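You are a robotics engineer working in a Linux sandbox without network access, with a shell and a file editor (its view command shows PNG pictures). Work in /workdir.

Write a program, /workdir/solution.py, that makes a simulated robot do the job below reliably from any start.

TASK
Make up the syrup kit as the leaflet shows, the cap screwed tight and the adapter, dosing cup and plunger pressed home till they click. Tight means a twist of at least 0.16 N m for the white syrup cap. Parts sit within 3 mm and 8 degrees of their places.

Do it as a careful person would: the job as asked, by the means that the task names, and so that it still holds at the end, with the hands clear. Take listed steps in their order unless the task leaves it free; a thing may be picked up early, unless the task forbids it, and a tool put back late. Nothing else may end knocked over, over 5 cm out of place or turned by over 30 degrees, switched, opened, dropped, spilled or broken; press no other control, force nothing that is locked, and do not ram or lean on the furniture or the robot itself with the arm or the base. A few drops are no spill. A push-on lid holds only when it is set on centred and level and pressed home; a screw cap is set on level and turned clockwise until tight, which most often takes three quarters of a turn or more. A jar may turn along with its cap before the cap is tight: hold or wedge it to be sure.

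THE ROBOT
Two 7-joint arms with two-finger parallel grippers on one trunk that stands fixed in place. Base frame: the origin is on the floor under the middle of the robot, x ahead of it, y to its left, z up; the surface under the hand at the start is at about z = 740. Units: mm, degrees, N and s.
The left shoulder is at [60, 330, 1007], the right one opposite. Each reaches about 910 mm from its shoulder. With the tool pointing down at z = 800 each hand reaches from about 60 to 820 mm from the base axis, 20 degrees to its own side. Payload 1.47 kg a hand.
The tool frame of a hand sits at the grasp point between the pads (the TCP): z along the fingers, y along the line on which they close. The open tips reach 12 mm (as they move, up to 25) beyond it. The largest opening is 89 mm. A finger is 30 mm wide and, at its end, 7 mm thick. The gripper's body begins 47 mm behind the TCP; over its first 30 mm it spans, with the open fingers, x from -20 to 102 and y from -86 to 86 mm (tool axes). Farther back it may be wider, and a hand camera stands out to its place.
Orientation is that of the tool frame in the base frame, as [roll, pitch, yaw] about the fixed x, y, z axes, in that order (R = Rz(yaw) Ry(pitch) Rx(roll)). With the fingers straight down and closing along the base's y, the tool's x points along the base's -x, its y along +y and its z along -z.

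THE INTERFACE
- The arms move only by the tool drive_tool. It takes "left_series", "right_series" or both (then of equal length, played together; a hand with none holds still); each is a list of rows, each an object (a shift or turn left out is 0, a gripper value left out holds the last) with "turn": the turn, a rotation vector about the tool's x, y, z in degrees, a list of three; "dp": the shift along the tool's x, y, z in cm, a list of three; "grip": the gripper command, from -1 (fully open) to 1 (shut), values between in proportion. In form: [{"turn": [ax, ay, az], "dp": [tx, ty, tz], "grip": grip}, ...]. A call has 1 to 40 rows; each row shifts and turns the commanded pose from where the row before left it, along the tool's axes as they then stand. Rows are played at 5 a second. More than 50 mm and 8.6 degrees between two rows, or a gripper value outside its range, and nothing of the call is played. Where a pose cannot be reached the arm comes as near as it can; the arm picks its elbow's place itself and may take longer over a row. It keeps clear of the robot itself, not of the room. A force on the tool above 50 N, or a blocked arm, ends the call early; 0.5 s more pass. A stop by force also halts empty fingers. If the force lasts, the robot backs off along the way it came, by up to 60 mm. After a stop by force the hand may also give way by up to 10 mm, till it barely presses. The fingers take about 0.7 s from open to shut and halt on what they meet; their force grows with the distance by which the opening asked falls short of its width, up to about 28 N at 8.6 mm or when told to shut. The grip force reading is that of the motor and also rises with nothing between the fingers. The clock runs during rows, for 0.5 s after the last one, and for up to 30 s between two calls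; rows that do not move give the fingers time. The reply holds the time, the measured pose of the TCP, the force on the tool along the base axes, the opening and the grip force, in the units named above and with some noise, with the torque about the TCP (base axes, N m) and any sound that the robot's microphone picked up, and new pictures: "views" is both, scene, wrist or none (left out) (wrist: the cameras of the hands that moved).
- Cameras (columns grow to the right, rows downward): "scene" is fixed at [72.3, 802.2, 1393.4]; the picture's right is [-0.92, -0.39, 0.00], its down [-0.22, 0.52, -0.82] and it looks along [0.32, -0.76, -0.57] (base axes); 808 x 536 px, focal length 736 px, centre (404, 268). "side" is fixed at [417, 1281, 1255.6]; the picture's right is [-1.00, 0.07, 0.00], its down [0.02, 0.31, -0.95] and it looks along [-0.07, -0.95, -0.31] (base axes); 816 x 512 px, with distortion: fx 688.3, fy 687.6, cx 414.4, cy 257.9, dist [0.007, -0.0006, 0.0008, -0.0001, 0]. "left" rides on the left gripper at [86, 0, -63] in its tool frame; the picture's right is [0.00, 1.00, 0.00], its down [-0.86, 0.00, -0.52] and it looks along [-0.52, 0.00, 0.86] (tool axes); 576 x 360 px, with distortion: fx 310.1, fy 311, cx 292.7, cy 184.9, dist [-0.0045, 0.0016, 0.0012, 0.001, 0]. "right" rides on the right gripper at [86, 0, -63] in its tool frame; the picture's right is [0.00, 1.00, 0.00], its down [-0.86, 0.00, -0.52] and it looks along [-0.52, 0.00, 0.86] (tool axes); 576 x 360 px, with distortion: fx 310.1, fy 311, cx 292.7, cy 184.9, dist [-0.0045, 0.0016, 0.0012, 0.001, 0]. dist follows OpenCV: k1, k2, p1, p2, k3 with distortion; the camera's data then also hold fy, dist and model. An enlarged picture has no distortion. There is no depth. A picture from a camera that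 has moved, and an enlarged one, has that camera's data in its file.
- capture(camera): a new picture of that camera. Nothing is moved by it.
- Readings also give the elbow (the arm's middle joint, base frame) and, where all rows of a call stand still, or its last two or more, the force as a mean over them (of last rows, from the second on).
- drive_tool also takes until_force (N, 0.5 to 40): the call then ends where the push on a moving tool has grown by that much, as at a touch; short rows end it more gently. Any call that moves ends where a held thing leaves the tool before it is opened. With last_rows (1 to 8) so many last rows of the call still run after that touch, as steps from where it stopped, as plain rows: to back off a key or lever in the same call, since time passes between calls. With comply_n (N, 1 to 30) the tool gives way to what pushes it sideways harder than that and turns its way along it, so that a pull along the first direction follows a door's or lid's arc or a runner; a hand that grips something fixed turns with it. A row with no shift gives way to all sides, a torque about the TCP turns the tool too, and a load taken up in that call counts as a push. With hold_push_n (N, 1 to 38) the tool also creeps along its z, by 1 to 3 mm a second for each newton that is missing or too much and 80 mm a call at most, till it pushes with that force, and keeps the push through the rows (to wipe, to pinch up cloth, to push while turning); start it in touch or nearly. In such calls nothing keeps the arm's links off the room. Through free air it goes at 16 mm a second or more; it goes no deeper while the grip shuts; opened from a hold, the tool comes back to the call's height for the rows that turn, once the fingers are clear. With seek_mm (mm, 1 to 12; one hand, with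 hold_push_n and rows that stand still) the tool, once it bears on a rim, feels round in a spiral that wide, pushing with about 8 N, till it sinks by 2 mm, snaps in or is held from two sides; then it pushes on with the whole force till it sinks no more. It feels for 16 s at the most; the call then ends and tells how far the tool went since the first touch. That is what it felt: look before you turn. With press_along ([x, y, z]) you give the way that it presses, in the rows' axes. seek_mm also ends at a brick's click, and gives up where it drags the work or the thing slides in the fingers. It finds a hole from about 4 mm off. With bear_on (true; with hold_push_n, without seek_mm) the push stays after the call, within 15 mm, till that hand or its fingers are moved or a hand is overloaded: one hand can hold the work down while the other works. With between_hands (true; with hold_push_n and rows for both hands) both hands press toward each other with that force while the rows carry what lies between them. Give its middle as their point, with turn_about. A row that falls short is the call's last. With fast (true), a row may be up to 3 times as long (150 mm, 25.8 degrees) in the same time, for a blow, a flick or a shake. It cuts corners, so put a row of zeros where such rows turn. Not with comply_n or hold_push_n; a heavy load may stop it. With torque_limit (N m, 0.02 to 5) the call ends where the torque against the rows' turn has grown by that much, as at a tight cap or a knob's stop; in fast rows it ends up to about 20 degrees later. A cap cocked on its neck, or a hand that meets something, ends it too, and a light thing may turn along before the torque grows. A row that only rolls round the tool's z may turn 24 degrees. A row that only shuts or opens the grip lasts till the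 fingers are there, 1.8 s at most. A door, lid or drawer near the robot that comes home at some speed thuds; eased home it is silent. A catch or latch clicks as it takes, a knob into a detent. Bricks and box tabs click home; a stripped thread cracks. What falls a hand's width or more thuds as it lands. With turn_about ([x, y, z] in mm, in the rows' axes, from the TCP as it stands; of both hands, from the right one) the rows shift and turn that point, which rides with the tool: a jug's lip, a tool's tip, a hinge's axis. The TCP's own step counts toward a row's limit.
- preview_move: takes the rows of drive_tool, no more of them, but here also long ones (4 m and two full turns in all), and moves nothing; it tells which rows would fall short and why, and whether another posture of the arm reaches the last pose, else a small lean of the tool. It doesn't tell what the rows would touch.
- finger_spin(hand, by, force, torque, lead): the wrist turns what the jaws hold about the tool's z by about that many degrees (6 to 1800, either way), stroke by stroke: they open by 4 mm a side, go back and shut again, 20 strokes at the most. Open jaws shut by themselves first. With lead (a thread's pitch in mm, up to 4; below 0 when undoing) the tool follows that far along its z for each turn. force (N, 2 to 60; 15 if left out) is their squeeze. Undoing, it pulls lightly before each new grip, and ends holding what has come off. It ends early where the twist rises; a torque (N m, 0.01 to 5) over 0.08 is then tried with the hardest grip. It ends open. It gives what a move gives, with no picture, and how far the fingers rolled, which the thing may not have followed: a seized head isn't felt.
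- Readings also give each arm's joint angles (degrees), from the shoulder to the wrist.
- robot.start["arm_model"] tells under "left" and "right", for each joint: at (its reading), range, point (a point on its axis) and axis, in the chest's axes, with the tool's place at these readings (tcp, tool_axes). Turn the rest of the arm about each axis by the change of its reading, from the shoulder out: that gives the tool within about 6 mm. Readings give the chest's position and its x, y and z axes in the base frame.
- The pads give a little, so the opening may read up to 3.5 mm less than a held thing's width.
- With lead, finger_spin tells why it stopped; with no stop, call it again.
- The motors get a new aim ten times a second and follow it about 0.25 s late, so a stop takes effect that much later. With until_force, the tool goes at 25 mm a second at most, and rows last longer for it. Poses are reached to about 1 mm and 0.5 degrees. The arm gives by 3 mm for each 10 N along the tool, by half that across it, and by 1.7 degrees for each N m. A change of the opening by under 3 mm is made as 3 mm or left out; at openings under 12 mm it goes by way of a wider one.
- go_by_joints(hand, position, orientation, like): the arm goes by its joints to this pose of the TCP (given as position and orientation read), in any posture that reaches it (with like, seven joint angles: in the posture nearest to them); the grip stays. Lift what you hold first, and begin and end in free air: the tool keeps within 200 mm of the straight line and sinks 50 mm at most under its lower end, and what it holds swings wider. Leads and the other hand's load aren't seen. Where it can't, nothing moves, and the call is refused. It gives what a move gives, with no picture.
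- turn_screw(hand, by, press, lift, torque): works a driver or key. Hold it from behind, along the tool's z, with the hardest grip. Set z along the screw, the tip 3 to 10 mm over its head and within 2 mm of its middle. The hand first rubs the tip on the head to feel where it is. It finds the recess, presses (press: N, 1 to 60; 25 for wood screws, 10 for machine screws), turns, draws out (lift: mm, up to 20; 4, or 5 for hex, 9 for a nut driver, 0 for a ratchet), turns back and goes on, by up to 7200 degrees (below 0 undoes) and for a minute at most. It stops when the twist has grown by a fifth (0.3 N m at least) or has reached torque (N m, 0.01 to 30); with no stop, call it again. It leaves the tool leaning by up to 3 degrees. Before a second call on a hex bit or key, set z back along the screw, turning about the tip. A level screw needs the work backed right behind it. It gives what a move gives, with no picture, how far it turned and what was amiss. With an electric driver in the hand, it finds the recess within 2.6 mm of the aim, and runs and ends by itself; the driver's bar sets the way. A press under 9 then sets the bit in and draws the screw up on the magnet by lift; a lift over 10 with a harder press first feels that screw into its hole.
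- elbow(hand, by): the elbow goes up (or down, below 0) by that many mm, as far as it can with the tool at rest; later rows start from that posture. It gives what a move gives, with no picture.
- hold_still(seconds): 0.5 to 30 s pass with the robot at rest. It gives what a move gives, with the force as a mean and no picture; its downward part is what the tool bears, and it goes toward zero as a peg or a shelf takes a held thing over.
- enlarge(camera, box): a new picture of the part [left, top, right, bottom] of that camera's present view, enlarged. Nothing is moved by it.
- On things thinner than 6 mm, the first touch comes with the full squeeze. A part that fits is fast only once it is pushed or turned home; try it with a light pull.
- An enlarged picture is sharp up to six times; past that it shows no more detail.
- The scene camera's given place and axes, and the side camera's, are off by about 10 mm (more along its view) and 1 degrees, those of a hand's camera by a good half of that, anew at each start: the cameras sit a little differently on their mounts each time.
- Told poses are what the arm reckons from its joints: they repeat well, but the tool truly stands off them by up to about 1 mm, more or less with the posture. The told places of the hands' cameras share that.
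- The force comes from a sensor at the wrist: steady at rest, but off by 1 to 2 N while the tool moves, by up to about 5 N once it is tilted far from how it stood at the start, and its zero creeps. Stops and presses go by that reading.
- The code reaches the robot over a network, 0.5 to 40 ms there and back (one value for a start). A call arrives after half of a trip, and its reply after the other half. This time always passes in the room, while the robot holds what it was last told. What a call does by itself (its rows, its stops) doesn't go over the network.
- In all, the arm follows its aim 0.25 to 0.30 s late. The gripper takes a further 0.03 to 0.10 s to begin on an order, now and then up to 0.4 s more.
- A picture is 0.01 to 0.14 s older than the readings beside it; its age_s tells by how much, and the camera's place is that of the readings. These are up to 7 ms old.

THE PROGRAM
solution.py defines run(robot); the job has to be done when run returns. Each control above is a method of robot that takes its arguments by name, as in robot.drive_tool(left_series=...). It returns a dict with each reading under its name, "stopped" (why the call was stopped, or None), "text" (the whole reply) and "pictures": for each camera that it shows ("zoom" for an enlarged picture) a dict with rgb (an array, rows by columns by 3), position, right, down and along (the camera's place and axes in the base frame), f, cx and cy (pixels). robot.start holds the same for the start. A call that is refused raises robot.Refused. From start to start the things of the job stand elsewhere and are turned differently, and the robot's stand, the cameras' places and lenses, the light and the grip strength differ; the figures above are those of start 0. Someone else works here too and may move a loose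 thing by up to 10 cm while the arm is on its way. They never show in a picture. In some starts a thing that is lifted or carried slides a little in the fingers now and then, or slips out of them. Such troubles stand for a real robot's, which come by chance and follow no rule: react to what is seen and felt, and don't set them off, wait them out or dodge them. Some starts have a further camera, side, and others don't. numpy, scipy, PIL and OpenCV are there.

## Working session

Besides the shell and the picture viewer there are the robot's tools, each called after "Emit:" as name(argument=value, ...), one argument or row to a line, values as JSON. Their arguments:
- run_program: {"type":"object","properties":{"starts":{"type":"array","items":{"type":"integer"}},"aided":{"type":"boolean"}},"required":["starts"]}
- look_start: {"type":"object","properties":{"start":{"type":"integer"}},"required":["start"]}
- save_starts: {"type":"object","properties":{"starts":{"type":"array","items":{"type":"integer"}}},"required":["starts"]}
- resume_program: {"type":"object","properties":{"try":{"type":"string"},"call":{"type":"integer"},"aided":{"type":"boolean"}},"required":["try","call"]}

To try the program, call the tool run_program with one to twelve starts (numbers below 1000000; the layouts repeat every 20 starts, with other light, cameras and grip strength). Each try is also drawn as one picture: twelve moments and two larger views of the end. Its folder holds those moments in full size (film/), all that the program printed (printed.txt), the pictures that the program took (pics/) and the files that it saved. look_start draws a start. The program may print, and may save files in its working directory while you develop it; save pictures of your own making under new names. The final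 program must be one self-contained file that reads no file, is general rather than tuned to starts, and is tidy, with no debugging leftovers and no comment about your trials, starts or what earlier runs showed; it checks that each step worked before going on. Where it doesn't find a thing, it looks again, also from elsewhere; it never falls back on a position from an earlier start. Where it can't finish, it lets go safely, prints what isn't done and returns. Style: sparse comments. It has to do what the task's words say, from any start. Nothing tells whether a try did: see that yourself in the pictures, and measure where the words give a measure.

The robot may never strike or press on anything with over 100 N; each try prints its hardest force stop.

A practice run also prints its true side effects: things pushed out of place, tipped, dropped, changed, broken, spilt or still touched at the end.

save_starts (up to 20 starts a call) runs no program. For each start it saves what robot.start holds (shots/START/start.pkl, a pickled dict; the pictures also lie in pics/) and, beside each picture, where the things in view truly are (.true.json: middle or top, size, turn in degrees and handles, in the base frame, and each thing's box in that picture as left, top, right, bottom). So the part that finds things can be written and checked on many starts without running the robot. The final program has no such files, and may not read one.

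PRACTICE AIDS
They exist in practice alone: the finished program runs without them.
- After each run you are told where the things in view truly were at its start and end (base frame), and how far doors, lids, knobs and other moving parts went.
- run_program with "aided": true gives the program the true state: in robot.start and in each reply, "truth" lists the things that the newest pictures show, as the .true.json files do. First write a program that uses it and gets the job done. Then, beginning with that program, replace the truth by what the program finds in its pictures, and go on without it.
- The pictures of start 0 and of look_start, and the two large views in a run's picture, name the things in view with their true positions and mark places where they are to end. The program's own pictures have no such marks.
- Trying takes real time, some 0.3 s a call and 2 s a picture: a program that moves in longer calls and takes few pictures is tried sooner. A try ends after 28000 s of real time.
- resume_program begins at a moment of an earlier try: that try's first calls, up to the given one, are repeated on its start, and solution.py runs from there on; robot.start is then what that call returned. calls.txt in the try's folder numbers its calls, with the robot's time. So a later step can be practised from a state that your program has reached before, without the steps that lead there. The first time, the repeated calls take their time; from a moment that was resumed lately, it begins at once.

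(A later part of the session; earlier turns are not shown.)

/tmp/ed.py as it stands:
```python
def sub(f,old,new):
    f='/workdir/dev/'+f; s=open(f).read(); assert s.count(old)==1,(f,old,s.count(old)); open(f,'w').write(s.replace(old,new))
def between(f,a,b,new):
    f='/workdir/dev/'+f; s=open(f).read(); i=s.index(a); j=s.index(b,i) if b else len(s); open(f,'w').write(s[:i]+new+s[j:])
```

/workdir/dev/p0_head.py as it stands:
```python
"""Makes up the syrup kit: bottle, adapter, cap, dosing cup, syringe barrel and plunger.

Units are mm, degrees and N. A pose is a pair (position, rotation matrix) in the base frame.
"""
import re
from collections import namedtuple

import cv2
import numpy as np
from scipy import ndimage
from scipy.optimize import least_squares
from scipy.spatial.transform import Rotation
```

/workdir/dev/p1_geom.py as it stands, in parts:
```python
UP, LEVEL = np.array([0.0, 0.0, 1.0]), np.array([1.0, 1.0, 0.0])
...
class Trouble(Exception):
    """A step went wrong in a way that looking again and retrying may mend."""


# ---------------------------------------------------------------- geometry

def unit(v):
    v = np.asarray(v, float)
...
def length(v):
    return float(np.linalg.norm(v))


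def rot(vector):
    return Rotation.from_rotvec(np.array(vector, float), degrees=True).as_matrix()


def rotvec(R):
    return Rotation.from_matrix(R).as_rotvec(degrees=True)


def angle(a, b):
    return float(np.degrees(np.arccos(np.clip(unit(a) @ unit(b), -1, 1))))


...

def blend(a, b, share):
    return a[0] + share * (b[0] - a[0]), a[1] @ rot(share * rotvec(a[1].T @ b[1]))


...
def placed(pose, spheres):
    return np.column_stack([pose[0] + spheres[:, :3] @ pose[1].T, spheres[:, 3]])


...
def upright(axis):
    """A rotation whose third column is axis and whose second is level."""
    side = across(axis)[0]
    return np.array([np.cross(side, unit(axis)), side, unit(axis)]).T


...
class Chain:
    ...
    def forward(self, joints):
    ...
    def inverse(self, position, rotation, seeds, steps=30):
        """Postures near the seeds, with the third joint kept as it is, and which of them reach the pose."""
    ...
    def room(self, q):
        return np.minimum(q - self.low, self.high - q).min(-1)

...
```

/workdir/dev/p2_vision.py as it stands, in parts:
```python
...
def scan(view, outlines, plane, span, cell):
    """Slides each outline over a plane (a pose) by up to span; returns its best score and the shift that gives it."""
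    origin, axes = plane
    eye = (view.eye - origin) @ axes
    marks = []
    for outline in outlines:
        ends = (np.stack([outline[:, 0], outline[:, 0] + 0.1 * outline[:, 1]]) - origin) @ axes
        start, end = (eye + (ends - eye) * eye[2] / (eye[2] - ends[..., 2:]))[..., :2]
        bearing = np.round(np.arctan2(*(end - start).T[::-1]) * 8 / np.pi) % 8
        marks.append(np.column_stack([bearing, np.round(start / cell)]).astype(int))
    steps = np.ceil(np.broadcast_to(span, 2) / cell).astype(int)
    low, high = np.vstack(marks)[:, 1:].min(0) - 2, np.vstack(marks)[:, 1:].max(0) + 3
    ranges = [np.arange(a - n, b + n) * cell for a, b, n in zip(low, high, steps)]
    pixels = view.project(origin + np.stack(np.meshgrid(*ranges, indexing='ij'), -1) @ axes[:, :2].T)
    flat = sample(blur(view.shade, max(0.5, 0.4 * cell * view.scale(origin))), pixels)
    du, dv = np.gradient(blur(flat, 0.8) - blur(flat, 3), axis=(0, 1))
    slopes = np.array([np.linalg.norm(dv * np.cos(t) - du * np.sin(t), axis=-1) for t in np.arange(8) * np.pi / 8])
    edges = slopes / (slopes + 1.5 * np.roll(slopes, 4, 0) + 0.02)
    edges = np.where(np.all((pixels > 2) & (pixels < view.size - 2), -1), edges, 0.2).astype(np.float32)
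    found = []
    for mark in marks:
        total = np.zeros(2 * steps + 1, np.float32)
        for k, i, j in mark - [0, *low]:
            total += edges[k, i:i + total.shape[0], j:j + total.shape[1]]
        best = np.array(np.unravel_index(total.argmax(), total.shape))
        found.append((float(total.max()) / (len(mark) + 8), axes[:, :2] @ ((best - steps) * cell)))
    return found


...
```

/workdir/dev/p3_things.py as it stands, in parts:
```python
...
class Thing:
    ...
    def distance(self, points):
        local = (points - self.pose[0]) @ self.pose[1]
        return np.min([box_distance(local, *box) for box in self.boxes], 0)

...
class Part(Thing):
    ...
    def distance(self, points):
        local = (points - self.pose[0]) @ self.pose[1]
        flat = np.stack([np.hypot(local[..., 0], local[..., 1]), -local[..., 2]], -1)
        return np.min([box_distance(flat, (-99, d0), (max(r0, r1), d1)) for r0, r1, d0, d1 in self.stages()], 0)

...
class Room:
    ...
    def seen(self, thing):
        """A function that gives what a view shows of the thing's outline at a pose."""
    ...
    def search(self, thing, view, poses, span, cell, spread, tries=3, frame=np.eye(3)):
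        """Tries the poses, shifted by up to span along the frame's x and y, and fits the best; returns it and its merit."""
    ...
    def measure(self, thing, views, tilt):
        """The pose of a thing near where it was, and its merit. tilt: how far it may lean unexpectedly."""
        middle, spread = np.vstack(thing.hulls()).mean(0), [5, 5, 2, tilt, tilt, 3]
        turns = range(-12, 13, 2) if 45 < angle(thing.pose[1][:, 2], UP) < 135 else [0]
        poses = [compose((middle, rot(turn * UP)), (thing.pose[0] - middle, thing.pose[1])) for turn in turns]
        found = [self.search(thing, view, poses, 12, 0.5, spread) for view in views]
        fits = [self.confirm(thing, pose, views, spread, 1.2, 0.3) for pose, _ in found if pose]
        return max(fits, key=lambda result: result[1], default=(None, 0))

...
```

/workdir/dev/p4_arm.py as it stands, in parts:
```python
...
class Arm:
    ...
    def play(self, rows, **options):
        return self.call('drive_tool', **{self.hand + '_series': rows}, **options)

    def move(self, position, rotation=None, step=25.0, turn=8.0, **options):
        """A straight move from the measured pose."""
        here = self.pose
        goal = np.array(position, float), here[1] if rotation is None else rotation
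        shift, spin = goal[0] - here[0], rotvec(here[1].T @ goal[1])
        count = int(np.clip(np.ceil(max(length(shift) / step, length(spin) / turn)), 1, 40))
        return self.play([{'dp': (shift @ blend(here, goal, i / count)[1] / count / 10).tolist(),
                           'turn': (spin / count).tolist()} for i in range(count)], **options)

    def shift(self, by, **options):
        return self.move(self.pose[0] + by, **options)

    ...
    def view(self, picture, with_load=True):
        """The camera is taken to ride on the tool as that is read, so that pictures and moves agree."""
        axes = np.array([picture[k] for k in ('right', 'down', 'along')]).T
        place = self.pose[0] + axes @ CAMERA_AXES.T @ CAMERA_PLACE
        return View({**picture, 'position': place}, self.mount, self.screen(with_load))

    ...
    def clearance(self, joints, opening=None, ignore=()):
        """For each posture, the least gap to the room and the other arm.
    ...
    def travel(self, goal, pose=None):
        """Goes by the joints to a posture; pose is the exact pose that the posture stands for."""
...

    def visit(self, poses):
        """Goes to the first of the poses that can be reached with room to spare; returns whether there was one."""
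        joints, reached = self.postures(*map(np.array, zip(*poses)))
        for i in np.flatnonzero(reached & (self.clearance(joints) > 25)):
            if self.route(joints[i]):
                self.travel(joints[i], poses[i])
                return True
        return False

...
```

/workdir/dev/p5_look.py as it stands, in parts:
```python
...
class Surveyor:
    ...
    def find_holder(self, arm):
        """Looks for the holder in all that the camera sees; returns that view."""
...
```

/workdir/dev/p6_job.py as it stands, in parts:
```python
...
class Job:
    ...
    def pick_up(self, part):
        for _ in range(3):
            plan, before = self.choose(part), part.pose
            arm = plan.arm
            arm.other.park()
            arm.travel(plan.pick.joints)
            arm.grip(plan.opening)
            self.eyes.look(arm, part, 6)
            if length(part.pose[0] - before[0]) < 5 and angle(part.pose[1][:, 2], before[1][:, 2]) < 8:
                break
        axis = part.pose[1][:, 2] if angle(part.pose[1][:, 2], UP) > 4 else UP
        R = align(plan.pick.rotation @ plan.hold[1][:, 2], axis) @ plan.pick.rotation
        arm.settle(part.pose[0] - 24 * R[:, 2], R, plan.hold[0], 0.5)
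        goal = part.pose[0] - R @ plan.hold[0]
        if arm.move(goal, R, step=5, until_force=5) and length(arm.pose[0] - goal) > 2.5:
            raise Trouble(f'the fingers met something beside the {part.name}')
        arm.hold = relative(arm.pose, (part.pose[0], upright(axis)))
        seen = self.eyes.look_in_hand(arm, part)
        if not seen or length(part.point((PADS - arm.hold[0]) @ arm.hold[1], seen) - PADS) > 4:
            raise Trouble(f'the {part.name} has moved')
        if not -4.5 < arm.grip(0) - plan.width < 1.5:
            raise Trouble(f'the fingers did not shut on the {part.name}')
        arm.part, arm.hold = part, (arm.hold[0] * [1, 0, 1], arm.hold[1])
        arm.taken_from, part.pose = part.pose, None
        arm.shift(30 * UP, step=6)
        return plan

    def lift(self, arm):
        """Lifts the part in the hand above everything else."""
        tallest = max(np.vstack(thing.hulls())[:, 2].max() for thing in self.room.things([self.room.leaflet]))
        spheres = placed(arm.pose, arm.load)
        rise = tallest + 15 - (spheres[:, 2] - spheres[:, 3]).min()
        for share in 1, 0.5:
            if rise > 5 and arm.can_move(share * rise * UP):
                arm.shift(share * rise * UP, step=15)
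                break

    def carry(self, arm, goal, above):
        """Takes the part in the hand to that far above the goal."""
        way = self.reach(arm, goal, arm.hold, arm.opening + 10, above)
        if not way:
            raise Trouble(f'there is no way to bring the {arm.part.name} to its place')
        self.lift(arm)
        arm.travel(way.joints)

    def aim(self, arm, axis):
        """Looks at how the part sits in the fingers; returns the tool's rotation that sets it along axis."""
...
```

Emit:
run_program(
  starts=[40,51,58,47,43,45],
  aided=true,
)

```text
start 40: the program ran to its end; ended at 727 s after 529 calls; force stops 0; side effects: none; picture: runs/032_start40/film.png
truly, at the start (base frame, mm): beige kit holder middle [421.0, 50.0, 766.0], turned -89.0 degrees; brown syrup bottle middle [322.0, 169.0, 795.0], turned 101.0 degrees; oral syringe barrel middle [283.0, 34.0, 758.0], turned -140.0 degrees; teal neck adapter middle [507.0, 226.0, 754.0], turned 49.0 degrees; white syrup cap middle [401.0, 362.0, 758.0], turned -125.0 degrees; clear dosing cup middle [551.0, -127.0, 756.0], turned 5.0 degrees; purple plunger middle [353.0, -126.0, 788.0], turned -89.0 degrees; syrup work board middle [391.0, 50.0, 757.0], turned -89.0 degrees; syrup leaflet middle [709.0, 1.0, 873.0], turned -88.0 degrees
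truly, at the end (base frame, mm): beige kit holder middle [423.0, 50.0, 766.0], turned -92.0 degrees; brown syrup bottle middle [424.0, 72.0, 799.0], turned -80.0 degrees; oral syringe barrel middle [422.0, 16.0, 790.0], turned 107.0 degrees; teal neck adapter middle [424.0, 72.0, 841.0], turned -147.0 degrees; white syrup cap middle [424.0, 72.0, 841.0], turned -147.0 degrees; clear dosing cup middle [424.0, 72.0, 842.0], turned -91.0 degrees; purple plunger middle [422.0, 16.0, 803.0], turned -75.0 degrees
The kit is made up.

start 51: the program ran to its end; ended at 2171 s after 1724 calls; force stops 0; side effects: none; picture: runs/032_start51/film.png
truly, at the start (base frame, mm): beige kit holder middle [534.0, -117.0, 766.0], turned -87.0 degrees; brown syrup bottle middle [564.0, 170.0, 795.0], turned 32.0 degrees; oral syringe barrel middle [611.0, -78.0, 758.0], turned 108.0 degrees; teal neck adapter middle [405.0, 43.0, 754.0], turned 174.0 degrees; white syrup cap middle [651.0, 80.0, 756.0], turned 105.0 degrees; clear dosing cup middle [377.0, -327.0, 759.0], turned 170.0 degrees; purple plunger middle [472.0, -295.0, 788.0], turned -87.0 degrees; syrup work board middle [504.0, -118.0, 757.0], turned -87.0 degrees
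truly, at the end (base frame, mm): beige kit holder middle [534.0, -117.0, 766.0], turned -87.0 degrees; brown syrup bottle middle [157.0, -111.0, 65.0], turned -66.0 degrees; oral syringe barrel middle [610.0, -74.0, 758.0], turned 108.0 degrees; teal neck adapter middle [405.0, 43.0, 754.0], turned 174.0 degrees; white syrup cap middle [651.0, 80.0, 756.0], turned 105.0 degrees; clear dosing cup middle [377.0, -327.0, 759.0], turned 170.0 degrees; purple plunger middle [472.0, -295.0, 788.0], turned -87.0 degrees
Setback: the bottle slipped out of the fingers
Setback: the bottle was not found
Setback: the bottle was not found
Setback: the bottle was not found
Setback: the bottle was not found
Setback: the bottle was not found
Setback: the bottle was not found
Setback: the bottle was not found
Setback: the bottle was not found
Setback: the bottle was not found
Not done: bottle, adapter, cap, cup, barrel, plunger

start 58: the program did not end by itself; ended at 638 s after 483 calls; force stops 0; side effects: none; picture: runs/032_start58/film.png
truly, at the start (base frame, mm): beige kit holder middle [466.0, 176.0, 766.0], turned -87.0 degrees; brown syrup bottle middle [389.0, 287.0, 795.0], turned 174.0 degrees; oral syringe barrel middle [544.0, 49.0, 758.0], turned 150.0 degrees; teal neck adapter middle [592.0, 216.0, 750.0], turned 5.0 degrees; white syrup cap middle [575.0, 169.0, 758.0], turned -15.0 degrees; clear dosing cup middle [445.0, 73.0, 759.0], turned -10.0 degrees; purple plunger middle [406.0, -3.0, 788.0], turned -87.0 degrees; syrup work board middle [436.0, 174.0, 757.0], turned -87.0 degrees; syrup leaflet middle [742.0, 28.0, 873.0], turned -87.0 degrees
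truly, at the end (base frame, mm): beige kit holder middle [470.0, 173.0, 766.0], turned -90.0 degrees; brown syrup bottle middle [470.0, 196.0, 799.0], turned 122.0 degrees; oral syringe barrel middle [469.0, 139.0, 790.0], turned -164.0 degrees; teal neck adapter middle [470.0, 196.0, 841.0], turned 116.0 degrees; white syrup cap middle [470.0, 196.0, 841.0], turned 153.0 degrees; clear dosing cup middle [470.0, 196.0, 842.0], turned -70.0 degrees; purple plunger middle [406.0, -3.0, 788.0], turned -87.0 degrees; syrup work board middle [436.0, 174.0, 757.0], turned -87.0 degrees; syrup leaflet middle [742.0, 28.0, 873.0], turned -87.0 degrees; coder work board middle [580.0, 80.0, 483.0], turned -90.0 degrees

start 47: the program ran to its end; ended at 759 s after 590 calls; force stops 0; side effects: none; picture: runs/032_start47/film.png
truly, at the start (base frame, mm): beige kit holder middle [408.0, 171.0, 766.0], turned -89.0 degrees; brown syrup bottle middle [261.0, 404.0, 795.0], turned 171.0 degrees; oral syringe barrel middle [487.0, 84.0, 758.0], turned -166.0 degrees; teal neck adapter middle [288.0, 328.0, 754.0], turned -2.0 degrees; white syrup cap middle [243.0, 160.0, 758.0], turned -74.0 degrees; clear dosing cup middle [450.0, -149.0, 759.0], turned 34.0 degrees; purple plunger middle [342.0, -6.0, 788.0], turned -89.0 degrees; syrup leaflet middle [727.0, 43.0, 873.0], turned -109.0 degrees; syrup work board middle [378.0, 170.0, 757.0], turned -89.0 degrees
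truly, at the end (base frame, mm): beige kit holder middle [410.0, 171.0, 766.0], turned -94.0 degrees; brown syrup bottle middle [411.0, 193.0, 799.0], turned 67.0 degrees; oral syringe barrel middle [408.0, 137.0, 790.0], turned -127.0 degrees; teal neck adapter middle [411.0, 193.0, 841.0], turned -93.0 degrees; white syrup cap middle [411.0, 193.0, 841.0], turned 70.0 degrees; clear dosing cup middle [411.0, 193.0, 842.0], turned 47.0 degrees; purple plunger middle [408.0, 137.0, 803.0], turned -74.0 degrees; syrup work board middle [378.0, 170.0, 757.0], turned -89.0 degrees
The kit is made up.

start 43: the program ran to its end; ended at 719 s after 557 calls; force stops 0; side effects: none; picture: runs/032_start43/film.png
truly, at the start (base frame, mm): beige kit holder middle [571.0, -65.0, 766.0], turned -88.0 degrees; brown syrup bottle middle [533.0, 48.0, 795.0], turned 178.0 degrees; oral syringe barrel middle [695.0, -94.0, 755.0], turned 44.0 degrees; teal neck adapter middle [594.0, 214.0, 754.0], turned 43.0 degrees; white syrup cap middle [508.0, 129.0, 758.0], turned 146.0 degrees; clear dosing cup middle [597.0, -283.0, 759.0], turned -39.0 degrees; purple plunger middle [507.0, -243.0, 788.0], turned -88.0 degrees; syrup work board middle [541.0, -67.0, 757.0], turned -88.0 degrees
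truly, at the end (base frame, mm): beige kit holder middle [570.0, -68.0, 766.0], turned -88.0 degrees; brown syrup bottle middle [570.0, -46.0, 799.0], turned 159.0 degrees; oral syringe barrel middle [572.0, -101.0, 790.0], turned -164.0 degrees; teal neck adapter middle [570.0, -46.0, 841.0], turned -5.0 degrees; white syrup cap middle [570.0, -46.0, 841.0], turned -43.0 degrees; clear dosing cup middle [570.0, -46.0, 842.0], turned -9.0 degrees; purple plunger middle [572.0, -101.0, 803.0], turned -73.0 degrees
The kit is made up.

start 45: the program ran to its end; ended at 715 s after 560 calls; force stops 0; side effects: none; picture: runs/032_start45/film.png
truly, at the start (base frame, mm): beige kit holder middle [512.0, 21.0, 766.0], turned -91.0 degrees; brown syrup bottle middle [521.0, -98.0, 795.0], turned -177.0 degrees; oral syringe barrel middle [387.0, -147.0, 758.0], turned -34.0 degrees; teal neck adapter middle [655.0, -2.0, 746.0], turned -109.0 degrees; white syrup cap middle [451.0, 115.0, 758.0], turned -93.0 degrees; clear dosing cup middle [385.0, -41.0, 759.0], turned 33.0 degrees; purple plunger middle [439.0, -153.0, 788.0], turned -91.0 degrees; syrup work board middle [482.0, 21.0, 757.0], turned -91.0 degrees
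truly, at the end (base frame, mm): beige kit holder middle [513.0, 17.0, 766.0], turned -93.0 degrees; brown syrup bottle middle [514.0, 39.0, 799.0], turned 120.0 degrees; oral syringe barrel middle [511.0, -18.0, 790.0], turned 107.0 degrees; teal neck adapter middle [514.0, 39.0, 841.0], turned 174.0 degrees; white syrup cap middle [514.0, 39.0, 841.0], turned 6.0 degrees; clear dosing cup middle [514.0, 39.0, 842.0], turned 48.0 degrees; purple plunger middle [510.0, -18.0, 803.0], turned -92.0 degrees
The kit is made up.
```

```bash
cd /workdir; ls runs/032_start58; cat runs/032_start58/printed.txt | tail -20; tail -12 runs/032_start58/calls.txt | cut -c1-250; echo; head -40 runs/032_start51/log.txt | cut -c1-220
```

```text
calls.txt
film
film.png
pics
printed.txt
solution.py
472 609.1 s drive_tool
473 611.4 s drive_tool
474 629.8 s drive_tool
475 631.6 s drive_tool
476 633.0 s drive_tool
477 633.9 s drive_tool
478 635.0 s hold_still
479 635.0 s enlarge
480 636.0 s drive_tool
481 637.0 s hold_still
482 637.1 s enlarge
483 638.0 s drive_tool

#0 free_hands
mount [-0.85 -5.09 -1.35  0.16  0.25  0.27] err [0.22 0.37 0.22] 0.0
mount [ 0.23 -1.2  -1.25 -0.1   0.19 -0.01] err [-0.84  0.13  0.13] 0.0
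#66 find_holder left
   -> [ 534.86 -116.82  783.36] err [ 0.86  0.18 -0.64] 0.0
#84 find_holder left
   -> [ 534.32 -116.89  783.67] err [ 0.32  0.11 -0.33] 0.1
#106 find_holder right
   -> [ 533.87 -116.18  783.64] err [-0.13  0.82 -0.36] 0.0
#125 find_holder right
   -> [ 532.8  -117.61  782.04] err [-1.2  -0.61 -1.96] 0.1
#141 survey 52 views
      bottle [0.73] [0.73 0.15] [563.45 170.3  842.15] 0 err [-0.55  0.3   0.15] 0.3 
      adapter [0.73] [0.73 0.25] [404.45  42.46 760.5 ] 0 err [-0.55 -0.54  0.  ] 0.1 
      cap [0.54] [0.54 0.38 0.33 0.33] [655.37  80.54 765.41] 29 err [-0.31 -0.72  0.66] 5.7 
      cup [0.5] [0.5  0.4  0.37 0.36] [ 376.8  -327.44  768.25] 0 err [-0.2  -0.44 -1.75] 0.0 
      barrel [0.49] [0.49 0.49 0.43 0.43] [647.49 -66.22 760.15] 85 err [ 0.49  0.08 -1.16] 0.4 
      plunger [0.75] [0.75 0.73] [ 471.88 -294.86  828.42] 1 err [-0.12  0.14  0.42] 0.8 
#141 pick_up bottle
  #152 look l bottle sup 0.75 [0.84 0.8 ] moved [ 0.24 -0.36  0.86] 0.4 err [-0.31 -0.06  1.01] 0.2
  #159 look_in_hand l bottle sup 0.76 [0.75 0.76] moved [ 0.05 -0.07  0.32] 0.2 err [-0.24 -0.01  0.99] 0.2
#161 set_in left bottle
     l go_by t 242.3 [531.4, -93.3, 917.1] F [0.5, 0.4, 0.1] Tz 0.02 w 0.0 stopped (left): the held thing left the tool
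Setback: the bottle slipped out of the fingers
#163 free_hands
     l drive t 244.6 [530.8, -93.4, 946.9] F [0.1, 0.0, 0.3] Tz 0.01 w 12.0 heard: thud
#173 find_holder left
   -> [ 534.93 -117.18  783.12] err [ 0.93 -0.18 -0.88] 0.1
#186 find_holder left
   -> [ 534.46 -116.94  783.53] err [ 0.46  0.06 -0.47] 0.1
#205 find_holder right
   -> [ 533.46 -116.32  784.05] err [-0.54  0.68  0.05] 0.0
#221 find_holder right
   -> [ 532.64 -117.35  782.17] err [-1.36 -0.35 -1.83] 0.1
#237 survey 41 views
      bottle [] [0.16 0.09 0.09] MISSING
      adapter [0.76] [0.76] [404.62  42.08 760.46] 0 err [-0.38 -0.92 -0.04] 0.0 
      cap [0.56] [0.56 0.4  0.32 0.26] [655.56  80.66 765.07] 29 err [-0.12 -0.6   0.32] 5.7 
      cup [0.51] [0.51 0.49 0.48 0.38] [ 376.71 -327.48  768.26] 0 err [-0.29 -0.48 -1.74] 0.1 
      barrel [0.46] [0.46 0.4  0.37 0.3 ] [645.97 -60.57 760.63] 85 err [-0.04  1.73 -0.68] 2.3 
```

View /workdir/runs/032_start58/film.png

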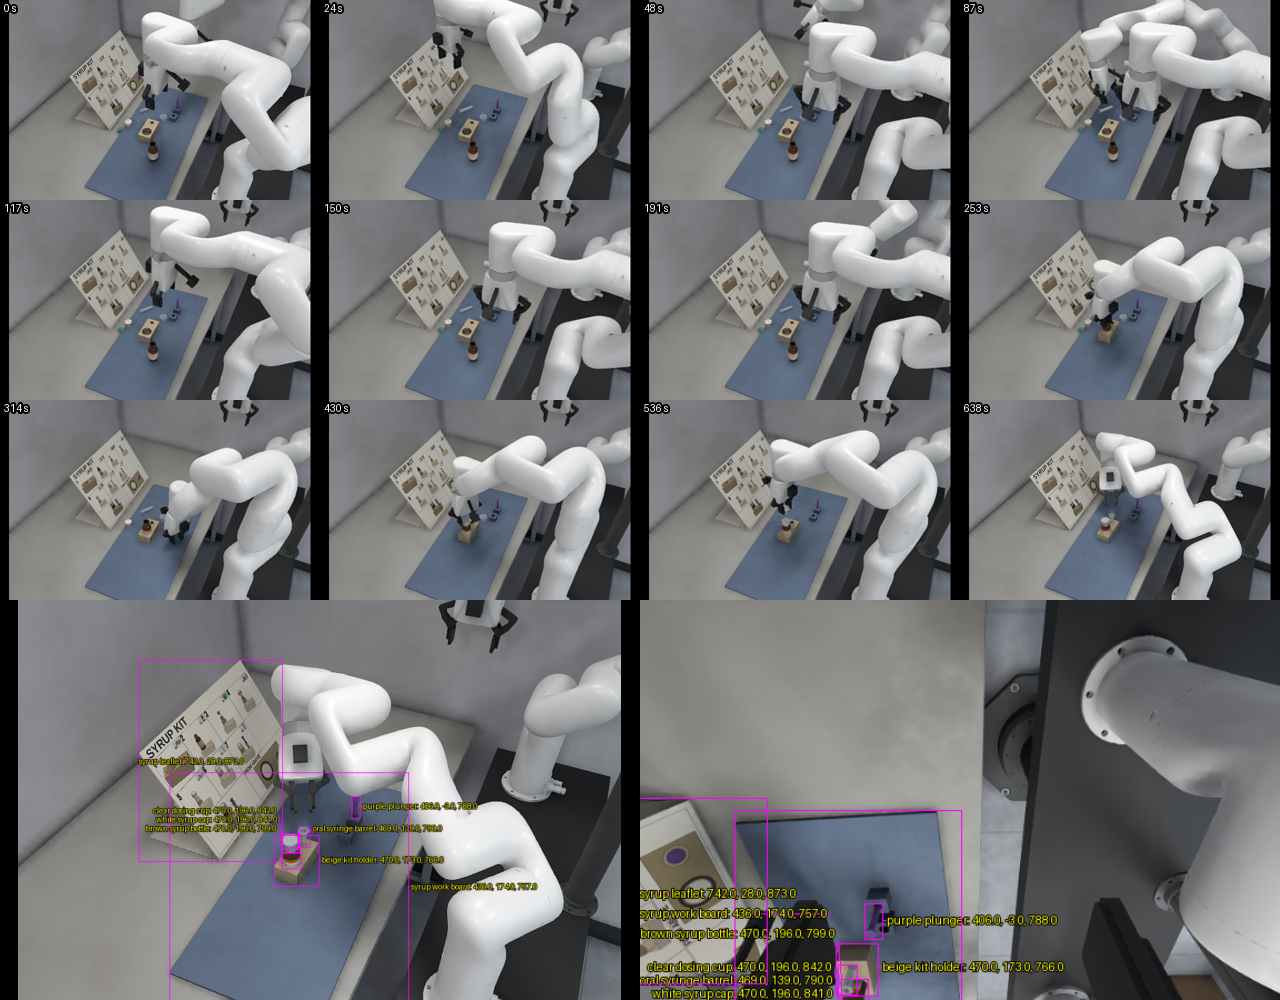

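```bash
cd /workdir; ls runs/032_start58/pics | tail -6; for f in $(ls runs/032_start58/pics/*.json | grep -v true | tail -2); do cat $f | tr -d '\n ' ; echo; done; python3 - <<'EOF'
import glob,cv2,numpy as np
f=sorted(glob.glob('runs/032_start58/pics/*.png'))[-2:]
cv2.imwrite('view/a.png',np.hstack([cv2.resize(cv2.imread(x),(576,360)) for x in f]))
EOF
ls -la --time-style=full-iso runs/032_start*/film.png runs/032_start*/solution.py
```

```text
514_zoom.json
514_zoom.png
526_zoom.json
526_zoom.png
529_zoom.json
529_zoom.png
{"position":[554.1,-12.6,820.3],"right":[-0.8673,-0.4978,0.0058],"down":[-0.061,0.1178,0.9912],"along":[-0.494,0.8593,-0.1324],"f":1856.3,"cx":334.1,"cy":-125.9,"age_s":0.043}
{"position":[554.6,-12.3,865.6],"right":[-0.8674,-0.4976,0.0041],"down":[-0.0644,0.1202,0.9906],"along":[-0.4935,0.859,-0.1363],"f":1840.2,"cx":330.9,"cy":356.2,"age_s":0.039}
-rw-r--r-- 1 agent agent 1558769 1970-01-01 00:00:00.000000000 +0000 runs/032_start40/film.png
-rw-r--r-- 1 agent agent   79001 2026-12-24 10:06:34.941705696 +0000 runs/032_start40/solution.py
-rw-r--r-- 1 agent agent 1415330 1970-01-01 00:00:00.000000000 +0000 runs/032_start43/film.png
-rw-r--r-- 1 agent agent   79001 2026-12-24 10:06:52.982382071 +0000 runs/032_start43/solution.py
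-rw-r--r-- 1 agent agent 1323078 1970-01-01 00:00:00.000000000 +0000 runs/032_start45/film.png
-rw-r--r-- 1 agent agent   79001 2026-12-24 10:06:52.571212744 +0000 runs/032_start45/solution.py
-rw-r--r-- 1 agent agent 1318198 1970-01-01 00:00:00.000000000 +0000 runs/032_start47/film.png
-rw-r--r-- 1 agent agent   79001 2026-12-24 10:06:32.036772850 +0000 runs/032_start47/solution.py
-rw-r--r-- 1 agent agent 1521806 1970-01-01 00:00:00.000000000 +0000 runs/032_start51/film.png
-rw-r--r-- 1 agent agent   79001 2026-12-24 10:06:32.578717187 +0000 runs/032_start51/solution.py
-rw-r--r-- 1 agent agent 1328726 1970-01-01 00:00:00.000000000 +0000 runs/032_start58/film.png
-rw-r--r-- 1 agent agent   79001 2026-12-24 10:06:32.441957861 +0000 runs/032_start58/solution.py
```

View /workdir/view/a.png

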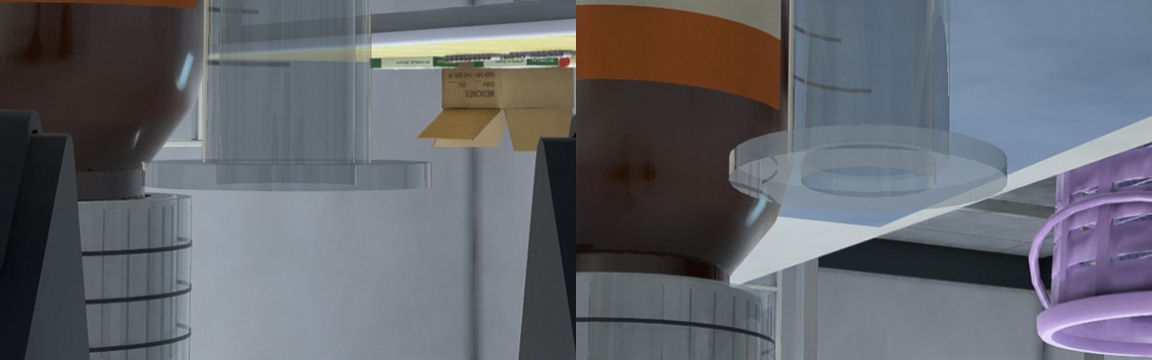

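```bash
cd /workdir; sed -n 155,168p runs/032_start51/calls.txt; ls runs/032_start51/film; grep -c . runs/032_start51/log.txt; for s in 40 47 43 45; do echo == $s; grep -E -A6 'survey [0-9]+ views' runs/032_start$s/log.txt | cut -c1-150; done
```

```text
155 232.5 s drive_tool
156 233.3 s drive_tool
157 234.8 s drive_tool
158 235.8 s hold_still
159 235.8 s enlarge
160 237.4 s drive_tool
161 238.9 s drive_tool
162 240.7 s drive_tool
163 242.3 s go_by_joints
164 243.2 s drive_tool
165 244.6 s drive_tool
166 245.7 s drive_tool
167 247.9 s go_by_joints
168 249.2 s go_by_joints
00_0s.png
01_50s.png
02_104s.png
03_218s.png
04_340s.png
05_527s.png
06_727s.png
07_895s.png
08_1101s.png
09_1505s.png
10_1853s.png
11_2171s.png
346
== 40
#137 survey 52 views
      bottle [0.61] [0.61 0.61 0.61] [321.78 170.06 842.14] 0 err [-0.22  1.06  0.14] 0.4 
      adapter [0.67] [0.67] [507.3  226.51 760.65] 0 err [0.3  0.51 0.15] 0.4 
      cap [0.61] [0.61 0.49 0.34 0.25] [401.23 362.29 768.02] 0 err [0.23 0.29 0.02] 0.2 
      cup [0.46] [0.46 0.46 0.32 0.3 ] [ 554.   -127.46  767.24] 22 err [2.66 3.46 0.97] 28.7 
      barrel [0.37] [0.37 0.34 0.25 0.2 ] [258.35  64.04 760.83] 85 err [-0.31  1.05 -0.48] 0.5 
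      plunger [0.68] [0.68 0.65] [ 352.36 -125.85  828.17] 0 err [-0.64  0.15  0.17] 0.2 
== 47
#138 survey 52 views
      bottle [0.57] [0.57] [260.87 404.15 841.97] 0 err [-0.13  0.15 -0.03] 0.1 
      adapter [0.8] [0.8  0.25 0.22] [288.22 327.4  760.47] 0 err [ 0.22 -0.6  -0.03] 0.0 
      cap [0.64] [0.64 0.52 0.49 0.4 ] [243.76 159.43 768.02] 0 err [ 0.76 -0.57  0.02] 0.1 
      cup [0.51] [0.51 0.47 0.36 0.36] [ 450.51 -148.84  768.31] 0 err [ 0.51  0.16 -1.69] 0.0 
      barrel [0.44] [0.44 0.25 0.22 0.21] [478.63 120.34 760.62] 85 err [ 0.78 -0.39 -0.7 ] 0.8 
      plunger [0.75] [0.75 0.74 0.04] [342.52  -6.61 827.84] 0 err [ 0.52 -0.61 -0.16] 0.5 
== 43
#141 survey 52 views
      bottle [0.58] [0.58 0.14 0.13 0.1 ] [532.34  48.73 842.12] 0 err [-0.66  0.73  0.12] 0.2 
      adapter [0.66] [0.66 0.65 0.24] [593.65 215.27 760.66] 0 err [-0.35  1.27  0.16] 0.2 
      cap [0.65] [0.65 0.48 0.27 0.25] [507.42 130.02 768.15] 0 err [-0.58  1.02  0.15] 0.1 
      cup [0.51] [0.51 0.48 0.44 0.35] [ 597.28 -281.83  768.26] 0 err [ 0.28  1.17 -1.74] 0.1 
      barrel [0.38] [0.38 0.37 0.36 0.32] [ 725.67 -116.23  754.87] 93 err [4.31 5.06 1.86] 9.8 
      plunger [0.69] [0.69 0.64] [ 506.73 -242.15  829.49] 0 err [-0.27  0.85  1.49] 0.3 
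== 45
#143 survey 52 views
      bottle [0.66] [0.66 0.66 0.19 0.19] [520.69 -97.43 842.04] 0 err [-0.31  0.57  0.04] 0.2 
      adapter [0.65] [0.65 0.43] [654.75  -1.86 752.45] 0 err [-0.25  0.14 -0.05] 0.2 
      cap [0.63] [0.63 0.47 0.28 0.26] [450.72 114.95 768.11] 0 err [-0.28 -0.05  0.11] 0.0 
      cup [0.51] [0.51 0.33 0.33 0.29] [385.03 -40.82 768.21] 0 err [ 0.03  0.18 -1.79] 0.1 
      barrel [0.44] [0.44 0.42 0.39 0.24] [ 364.87 -178.21  759.53] 85 err [-0.96  0.17 -1.79] 0.6 
      plunger [0.72] [0.72 0.72 0.68] [ 438.77 -153.01  827.91] 0 err [-0.23 -0.01 -0.09] 0.4 
```

```bash
cd /workdir; for s in 40 47 43 45; do echo == $s; grep -E 'look|went since|put_down|refused|->' runs/032_start$s/log.txt | grep -v -E 'find_holder|-> \[' | sed -E 's/\[[0-9. ]+\] moved/moved/; s/ +/ /g; s/look_in_hand/inh/; s/drive t.*the (left|right) tool went since the first touch/seek/' | cut -c1-110 | awk '{ if ($0 ~ /seek|put_down|refused/ || $6<0.6) print }'; done; grep -l 'slipped' runs/*/log.txt runs/*/printed.txt 2>/dev/null
```

```text
== 40
 #155 inh l bottle sup 0.57 moved [ 0.02 0.1 -0.1 ] 0.2 err [-0.37 -0.32 0.67] 0.2
 l seek: [0.1, 0.5, -1.7]
 -> None
 -> None
 -> 243.8
 -> 24.69999999999999
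 #363 look r cup sup 0.56 moved [ 0.24 0.43 -2.61] 1.0 err [ 2.9 3.89 -1.64] 29.1
 r seek: [0.8, 2.2, -0.1]
== 47
#200 put_down left 
 -> None
 -> None
 -> 81.9
 -> 67.2
 -> 15.099999999999994
 #481 look l barrel sup 0.59 moved [-5.89 -0.7 0.02] 2.3 err [-1.75 -0.24 -0.68] 2.7
 l seek: [1.1, 3.6, -0.2]
== 43
 -> None
 -> None
 -> 60.400000000000006
 -> 11.799999999999983
 #424 look r barrel sup 0.58 moved [-0.41 1.69 -0.78] 0.7 err [3.9 6.75 1.08] 10.0
#430 put_down right 
 refused go_by_joints it found no way there; nothing moved
== 45
 -> None
 -> None
 -> 57.79999999999998
 -> 56.099999999999994
 -> 8.700000000000017
 #462 look r barrel sup 0.59 moved [0.09 0.04 0.08] 0.1 err [ 1.49 -0.31 -0.2 ] 1.8
 refused go_by_joints it found no way there; nothing moved
runs/030_start45/log.txt
runs/030_start52/log.txt
runs/031_start45/log.txt
runs/032_start51/log.txt
runs/029_start12/printed.txt
runs/030_start45/printed.txt
runs/030_start52/printed.txt
runs/031_start45/printed.txt
runs/032_start51/printed.txt
```

```bash
cd /workdir; for f in runs/030_start45/log.txt runs/030_start52/log.txt runs/031_start45/log.txt runs/029_start12/printed.txt; do echo == $f; grep -B4 -A14 'slipped' $f | grep -v -E 'find_holder|-> (True|False)' | cut -c1-190; done
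```

```text
== runs/030_start45/log.txt
  #598 look r bottle sup 0.78 moved [0.07 0.22 0.56] 0.4 err [0.07 0.22 0.56] 0.4
  #602 look_in_hand r bottle sup 0.64 moved [-1.07 -0.38  0.33] 0.5 err [-0.35 -0.09  0.03] 0.5
#604 set_in right bottle
     r drive t 469.0 [520.9, -99.0, 925.4] F [-0.3, 0.2, -0.3] Tz -0.01 w 0.0 stop 4 (right): the held thing left the tool
Setback: the bottle slipped out of the fingers
#605 free_hands
#678 pick_up bottle
  #686 look r bottle sup 0.77 moved [-0.    0.78  0.64] 0.5 err [-0.    0.78  0.64] 0.5
  #693 look_in_hand r bottle sup 0.68 moved [ 0.26  0.08 -0.08] 0.6 err [0.26 0.83 1.01] 0.6
#695 set_in right bottle
#699 set_in right bottle
--
#911 pick_up bottle
  #919 look r bottle sup 0.77 moved [-0.03 -0.02  0.57] 0.4 err [-0.03 -0.02  0.57] 0.4
  #926 look_in_hand r bottle sup 0.64 moved [-0.27 -0.38  0.47] 0.4 err [-0.45 -0.23 -0.  ] 0.4
     r drive t 676.5 [523.0, -98.1, 881.8] F [-0.3, 0.2, 0.4] Tz 0.0 w 0.0 stop 5 (right): the held thing left the tool
Setback: the bottle slipped out of the fingers
#928 free_hands
#1011 pick_up bottle
  #1020 look r bottle sup 0.79 moved [ 0.41 -0.19  0.42] 0.4 err [ 0.41 -0.19  0.42] 0.4
  #1024 look_in_hand r bottle sup 0.70 moved [ 0.65  0.08 -0.27] 0.4 err [0.91 0.06 0.78] 0.4
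#1026 set_in right bottle
     r drive t 742.5 [522.1, -99.7, 925.4] F [0.2, -0.4, 0.7] Tz -0.01 w 0.0 stop 4 (right): the held thing left the tool
Setback: the bottle slipped out of the fingers
#1027 free_hands
#1100 pick_up bottle
  #1108 look r bottle sup 0.79 moved [0.22 0.65 0.34] 0.4 err [0.22 0.65 0.34] 0.4
  #1112 look_in_hand r bottle sup 0.69 moved [ 0.41  0.12 -0.01] 0.4 err [0.64 0.76 0.86] 0.4
     r drive t 792.9 [523.3, -96.3, 877.9] F [0.1, -0.3, 0.3] Tz -0.01 w 0.0 stop 5 (right): the held thing left the tool
Setback: the bottle slipped out of the fingers
#1114 free_hands
Not done: bottle, adapter, cap, cup, barrel, plunger
== runs/030_start52/log.txt
  #145 look l bottle sup 0.75 moved [-0.61 -0.76 -0.11] 0.6 err [-0.61 -0.76 -0.11] 0.6
  #152 look_in_hand l bottle sup 0.66 moved [-0.03 -0.08  0.12] 0.6 err [-0.47 -0.5  -0.13] 0.6
#154 set_in left bottle
     l drive t 162.7 [351.7, 101.8, 917.6] F [-0.1, 0.2, 0.2] Tz 0.0 w 0.0 stop 3 (left): the held thing left the tool
Setback: the bottle slipped out of the fingers
#155 free_hands
#206 pick_up bottle
  #217 look l bottle sup 0.74 moved [ 0.27 -0.1  -0.04] 0.5 err [ 0.27 -0.1  -0.04] 0.5
  #224 look_in_hand l bottle sup 0.60 moved [-0.48  0.15  0.14] 0.3 err [-0.18  0.34 -0.39] 0.3
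#226 set_in left bottle
#229 set_in left bottle
== runs/031_start45/log.txt
#147 pick_up bottle
  #155 look r bottle sup 0.80 [0.83 0.81] moved [ 0.23  0.63 -0.32] 0.1 err [ 0.23  0.63 -0.32] 0.1
  #159 look_in_hand r bottle sup 0.77 [0.76 0.77] moved [ 0.63 -0.2  -0.26] 0.0 err [0.78 0.91 0.04] 0.0
     r drive t 158.8 [520.7, -97.6, 877.5] F [-0.2, 0.2, 0.1] Tz -0.01 w 0.0 stop 5 (right): the held thing left the tool
Setback: the bottle slipped out of the fingers
#161 free_hands
#247 pick_up bottle
  #256 look r bottle sup 0.81 [0.83 0.77] moved [ 0.16  0.05 -0.2 ] 0.1 err [ 0.16  0.05 -0.2 ] 0.1
  #260 look_in_hand r bottle sup 0.75 [0.75 0.75] moved [ 0.43 -0.57 -0.32] 0.1 err [0.43 0.29 0.03] 0.1
#262 set_in right bottle
  #270 look r holder sup 0.92 [0.87 0.93] moved [-1.39  0.27  0.45] 0.0 err [ 0.25 -0.39 -0.61] 0.2
== runs/029_start12/printed.txt
#224 pick_up cap
  #236 look r cap sup 0.53 moved [ 0.46 -0.52  0.01] 0.5 err [ 0.46 -0.52  0.01] 0.5
#243 set_in 
     r go_by t 255.4 [376.1, 207.9, 906.0] F [0.2, 0.2, 0.0] Tz 0.01 w 0.0 heard: thud stopped (right): the held thing left the tool
TROUBLE the cap slipped out of the fingers
```

```bash
cd /workdir; cat > /tmp/e2.py <<'EOF'
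exec(open('/tmp/ed.py').read())
sub('p2_vision.py',"start, end = (eye + (ends - eye) * eye[2] / (eye[2] - ends[..., 2:]))[..., :2]","start, end = (eye + (ends - eye) / np.clip(1 - ends[..., 2:] / eye[2], 0.3, 3))[..., :2]")
sub('p3_things.py',"""        found = [self.search(thing, view, poses, 12, 0.5, spread) for view in views]
""","""        frames = [np.eye(3) if angle(view.eye - middle, UP) < 60 else upright(view.eye - middle) for view in views]
        found = [self.search(thing, view, poses, 12, 0.5, spread, frame=frame) for view, frame in zip(views, frames)]
""")
between('p4_arm.py',"    def move(self","    def shift(self",'''    def follow(self, poses, **options):
        """Drives the tool through the poses, from the first, at which it stands."""
        return self.play([{'dp': (shift / 10).tolist(), 'turn': rotvec(turn).tolist()}
                          for shift, turn in map(relative, poses, poses[1:])], **options)

    def move(self, position, rotation=None, step=25.0, **options):
        here = self.pose
        goal = np.array(position, float), here[1] if rotation is None else rotation
        return self.follow(straight(here, goal, step), **options)

''')
sub('p1_geom.py','''def blend(a, b, share):
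    return a[0] + share * (b[0] - a[0]), a[1] @ rot(share * rotvec(a[1].T @ b[1]))
''','''def straight(a, b, step):
    """Poses from a to b, at most that step and 8 degrees apart where 40 steps allow."""
    shift, spin = b[0] - a[0], rotvec(a[1].T @ b[1])
    count = int(np.clip(np.ceil(max(length(shift) / step, length(spin) / 8)), 1, 40))
    return [(a[0] + share * shift, a[1] @ rot(share * spin)) for share in np.linspace(0, 1, count + 1)]
''')
sub('p4_arm.py','''    def visit(self''','''    def low_way(self, goal):
        """Poses that lead to a posture no higher than the things in the way call for; None if there are none."""
        ends = np.array([self.joints, goal])
        heights = self.chain.forward(ends)[0][:, 2]
        seeds = np.linspace(*ends, int(np.abs(goal - self.joints).max() / 1.5) + 3)
        tcp, tool = self.chain.forward(seeds)[:2]
        apart = np.linalg.norm((tcp[:, None] - tcp) * LEVEL, axis=-1)
        margins = np.minimum(15, (self.clearance(ends) - 2 + apart[:, [0, -1]] / 2).min(1))
        z = np.full(len(tcp), heights.min() - 5)
        z[[0, -1]] = heights
        for _ in range(25):
            z = (z - 2 * apart).max(1)
            joints, reached = self.chain.inverse(tcp * LEVEL + np.outer(z, UP), tool, seeds)
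            tight = self.clearance(joints) < margins
            if not reached.all() or not tight.any():
                break
            z[tight] += 8
        if reached.all() and not tight.any():
            return [*zip(tcp * LEVEL + np.outer(z, UP), tool), (tcp[-1], tool[-1])]
        return None

    def ferry(self, goal):
        """Takes the part in the hand to a posture, low and slowly so that a slip does little harm."""
        way = self.low_way(goal)
        if way:
            poses = [self.pose]
            for pose, after in zip(way, way[1:] + way[:1]):
                if len(straight(poses[-1], after, 16)) > 2 or pose is way[-1]:
                    poses += straight(poses[-1], pose, 16)[1:]
            for first in range(0, len(poses) - 1, 40):
                if self.follow(poses[first:first + 41]):
                    raise Trouble(f'the {self.hand} arm met something on its way')
        self.travel(goal)

    def visit(self''')
sub('p6_job.py',"""        self.lift(arm)
        arm.travel(way.joints)

    def aim""","""        arm.ferry(way.joints)

    def aim""")
EOF
python3 /tmp/e2.py; grep -n 'blend\|self.lift' dev/p*.py; cat /tmp/pl.py
```

```text
dev/p6_job.py:187:                self.lift(arm)
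dev/p6_job.py:264:                self.lift(arm)
exec(open('/workdir/dev/off.py').read())
for s in range(20):
    st,T=shot(s); job=Job(Rb(st)); room=truth_room(T,job.room); o=[]; t0=time.time()
    for p in room.parts:
        if p.pose is None: o.append(p.name[:3]+'?'); continue
        try:
            pl=job.choose(p); o.append('%s %s%.0f/%.0f%s'%(p.name[:3],pl.arm.hand[0],pl.pick.worth,pl.place.worth,'R' if pl.goal else '')+(' b%.0f o%.0f'%(rotvec(pl.hold[1]@downward(0).T)[1],pl.opening) if p.name=='barrel' or pl.goal else ''))
        except Trouble as e: o.append(p.name[:3]+' NONE')
        p.pose=room.over_seat(p,room.seats[p].depth)
    print(s,*o,'t%.1f'%(time.time()-t0),sep=' | ')
```

```bash
cd /workdir; cat > /tmp/e3.py <<'EOF'
exec(open('/tmp/ed.py').read())
between('p4_arm.py',"    def low_way(self","    def visit(self",'''    def low_way(self, goal):
        """Poses that lead to a posture no higher than the things in the way call for; empty if there are none."""
        ends = np.array([self.joints, goal])
        seeds = np.linspace(*ends, int((np.abs(goal - self.joints) / [2, 2, 2, 2, 6, 6, 6]).max()) + 3)
        tcp, tool = self.chain.forward(seeds)[:2]
        apart = np.linalg.norm((tcp[:, None] - tcp) * LEVEL, axis=-1)
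        margins = np.minimum(15, (self.clearance(ends) - 2 + apart[:, [0, -1]] / 2).min(1))
        way = tcp.copy()
        way[1:-1, 2] = tcp[[0, -1], 2].min()
        for _ in range(25):
            way[:, 2] = (way[:, 2] - 2 * apart).max(1)
            joints, reached = self.chain.inverse(way, tool, seeds)
            tight = self.clearance(joints) < margins
            if not reached.all():
                break
            if not tight.any():
                return [*zip(way, tool), (tcp[-1], tool[-1])]
            way[tight, 2] += 8
        return []

    def ferry(self, goal):
        """Takes the part in the hand to a posture, low and slowly so that a slip does little harm."""
        poses = [self.pose]
        for pose in self.low_way(goal):
            poses += straight(poses[-1], pose, 20)[1:]
        for first in range(0, len(poses) - 1, 40):
            if self.follow(poses[first:first + 41]):
                raise Trouble(f'the {self.hand} arm met something on its way')
        self.travel(goal)

    def lift(self):
        """Lifts the part in the hand clear of what is round it."""
        spheres, rises = placed(self.pose, self.load), np.arange(0, 130, 5)
        gaps = (self.room.distance(spheres[:, :3] + rises[:, None, None] * UP) - spheres[:, 3]).min(1)
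        self.shift(rises[(np.minimum(gaps, 15) - rises / 100).argmax()] * UP, step=6)

''')
between('p6_job.py',"    def lift(self, arm):","    def carry(",'')
sub('p6_job.py',"        arm.shift(30 * UP, step=6)\n","        arm.lift()\n")
sub('p6_job.py',"""                self.lift(arm)
                self.eyes.find_holder(arm)
        arm.part = None""","""                arm.lift()
                self.eyes.find_holder(arm)
        arm.part = None""")
sub('p6_job.py',"self.lift(arm)","arm.lift()")
sub('p0_head.py','''    """A step went wrong in a way that looking again and retrying may mend."""
''','''    """A step went wrong in a way that looking again and retrying may mend."""


class Missing(Exception):
    """A part is nowhere to be seen."""
''')
EOF
python3 /tmp/e3.py; cat dev/off.py; cat /tmp/park.py | head -30
```

```text
import glob,sys,json,os
for f in sorted(glob.glob('/workdir/dev/p[0-9]*.py'))+['/workdir/dev/dbg.py']: exec(compile(open(f).read(),f,'exec'))
class Rb:
    def __init__(s,st): s.start=st
def shot(s):
    T={}
    for f in glob.glob(f'/workdir/shots/{s}/pics/*.true.json'):
        for t in json.load(open(f))['things']: T[t['name'].split()[-1]]=t
    return pickle.load(open(f'/workdir/shots/{s}/start.pkl','rb')),T
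def grid(ims,cols,w=None,out='/workdir/view/a.png'):
    if w: ims=[cv2.resize(i,(w,int(w*i.shape[0]/i.shape[1])),interpolation=cv2.INTER_AREA) for i in ims]
    H=max(i.shape[0] for i in ims); W=max(i.shape[1] for i in ims)
    ims=[np.pad(i,((0,H-i.shape[0]),(0,W-i.shape[1]),(0,0))) for i in ims]
    while len(ims)%cols: ims.append(np.zeros_like(ims[0]))
    cv2.imwrite(out,np.vstack([np.hstack(ims[i:i+cols]) for i in range(0,len(ims),cols)]))
def show(v,pts=None,text='',r=9):
    im=np.ascontiguousarray(rgb_of(v)[:,:,::-1])
    if pts is not None and len(pts):
        for p in v.project(pts):
            if np.abs(p).max()<5000: cv2.circle(im,(int(round(p[0]*8)),int(round(p[1]*8))),r,(0,255,0),-1,16,3)
    cv2.putText(im,text,(4,20),0,.7,(0,255,255),2,16)
    return im
exec(open('/workdir/dev/off.py').read())
for s in range(20):
    st,T=shot(s); job=Job(Rb(st)); o=[]
    for a in sorted(job.arms,key=lambda a:-abs(a.pose[0][1])):
        g=PARKED
        try:
            w=a.route(g); path=np.vstack([np.linspace(p,q,20) for p,q in zip([a.joints]+w,w)])
            tr=truth_room(T); r0=a.room; tr.wall=r0.wall; a.room=tr; c=a.clearance(path); a.room=r0
            o.append('%s ok%d %.0f/%.0f z%.0f'%(a.hand[0],len(w),c.min(),c[0],a.pose[0][2]))
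        except Trouble: o.append(a.hand[0]+' NONE')
        st=dict(a.reply); st[a.hand+'_joint angles']=g; a.reply=a.other.reply=st
    print(s,*o,end=' | ')Traceback (most recent call last):
  File "/tmp/e3.py", line 47, in <module>
    sub('p0_head.py','''    """A step went wrong in a way that looking again and retrying may mend."""
    ~~~^^^^^^^^^^^^^^^^^^^^^^^^^^^^^^^^^^^^^^^^^^^^^^^^^^^^^^^^^^^^^^^^^^^^^^^^^^^^^^^^^^^^^^^^^^^^^^^
    ''','''    """A step went wrong in a way that looking again and retrying may mend."""
    ^^^^^^^^^^^^^^^^^^^^^^^^^^^^^^^^^^^^^^^^^^^^^^^^^^^^^^^^^^^^^^^^^^^^^^^^^^^^^^^^^^^^^
    ...<3 lines>...
        """A part is nowhere to be seen."""
        ^^^^^^^^^^^^^^^^^^^^^^^^^^^^^^^^^^^
    ''')
    ^^^^
  File "<string>", line 2, in sub
AssertionError: ('/workdir/dev/p0_head.py', '    """A step went wrong in a way that looking again and retrying may mend."""\n', 0)
```

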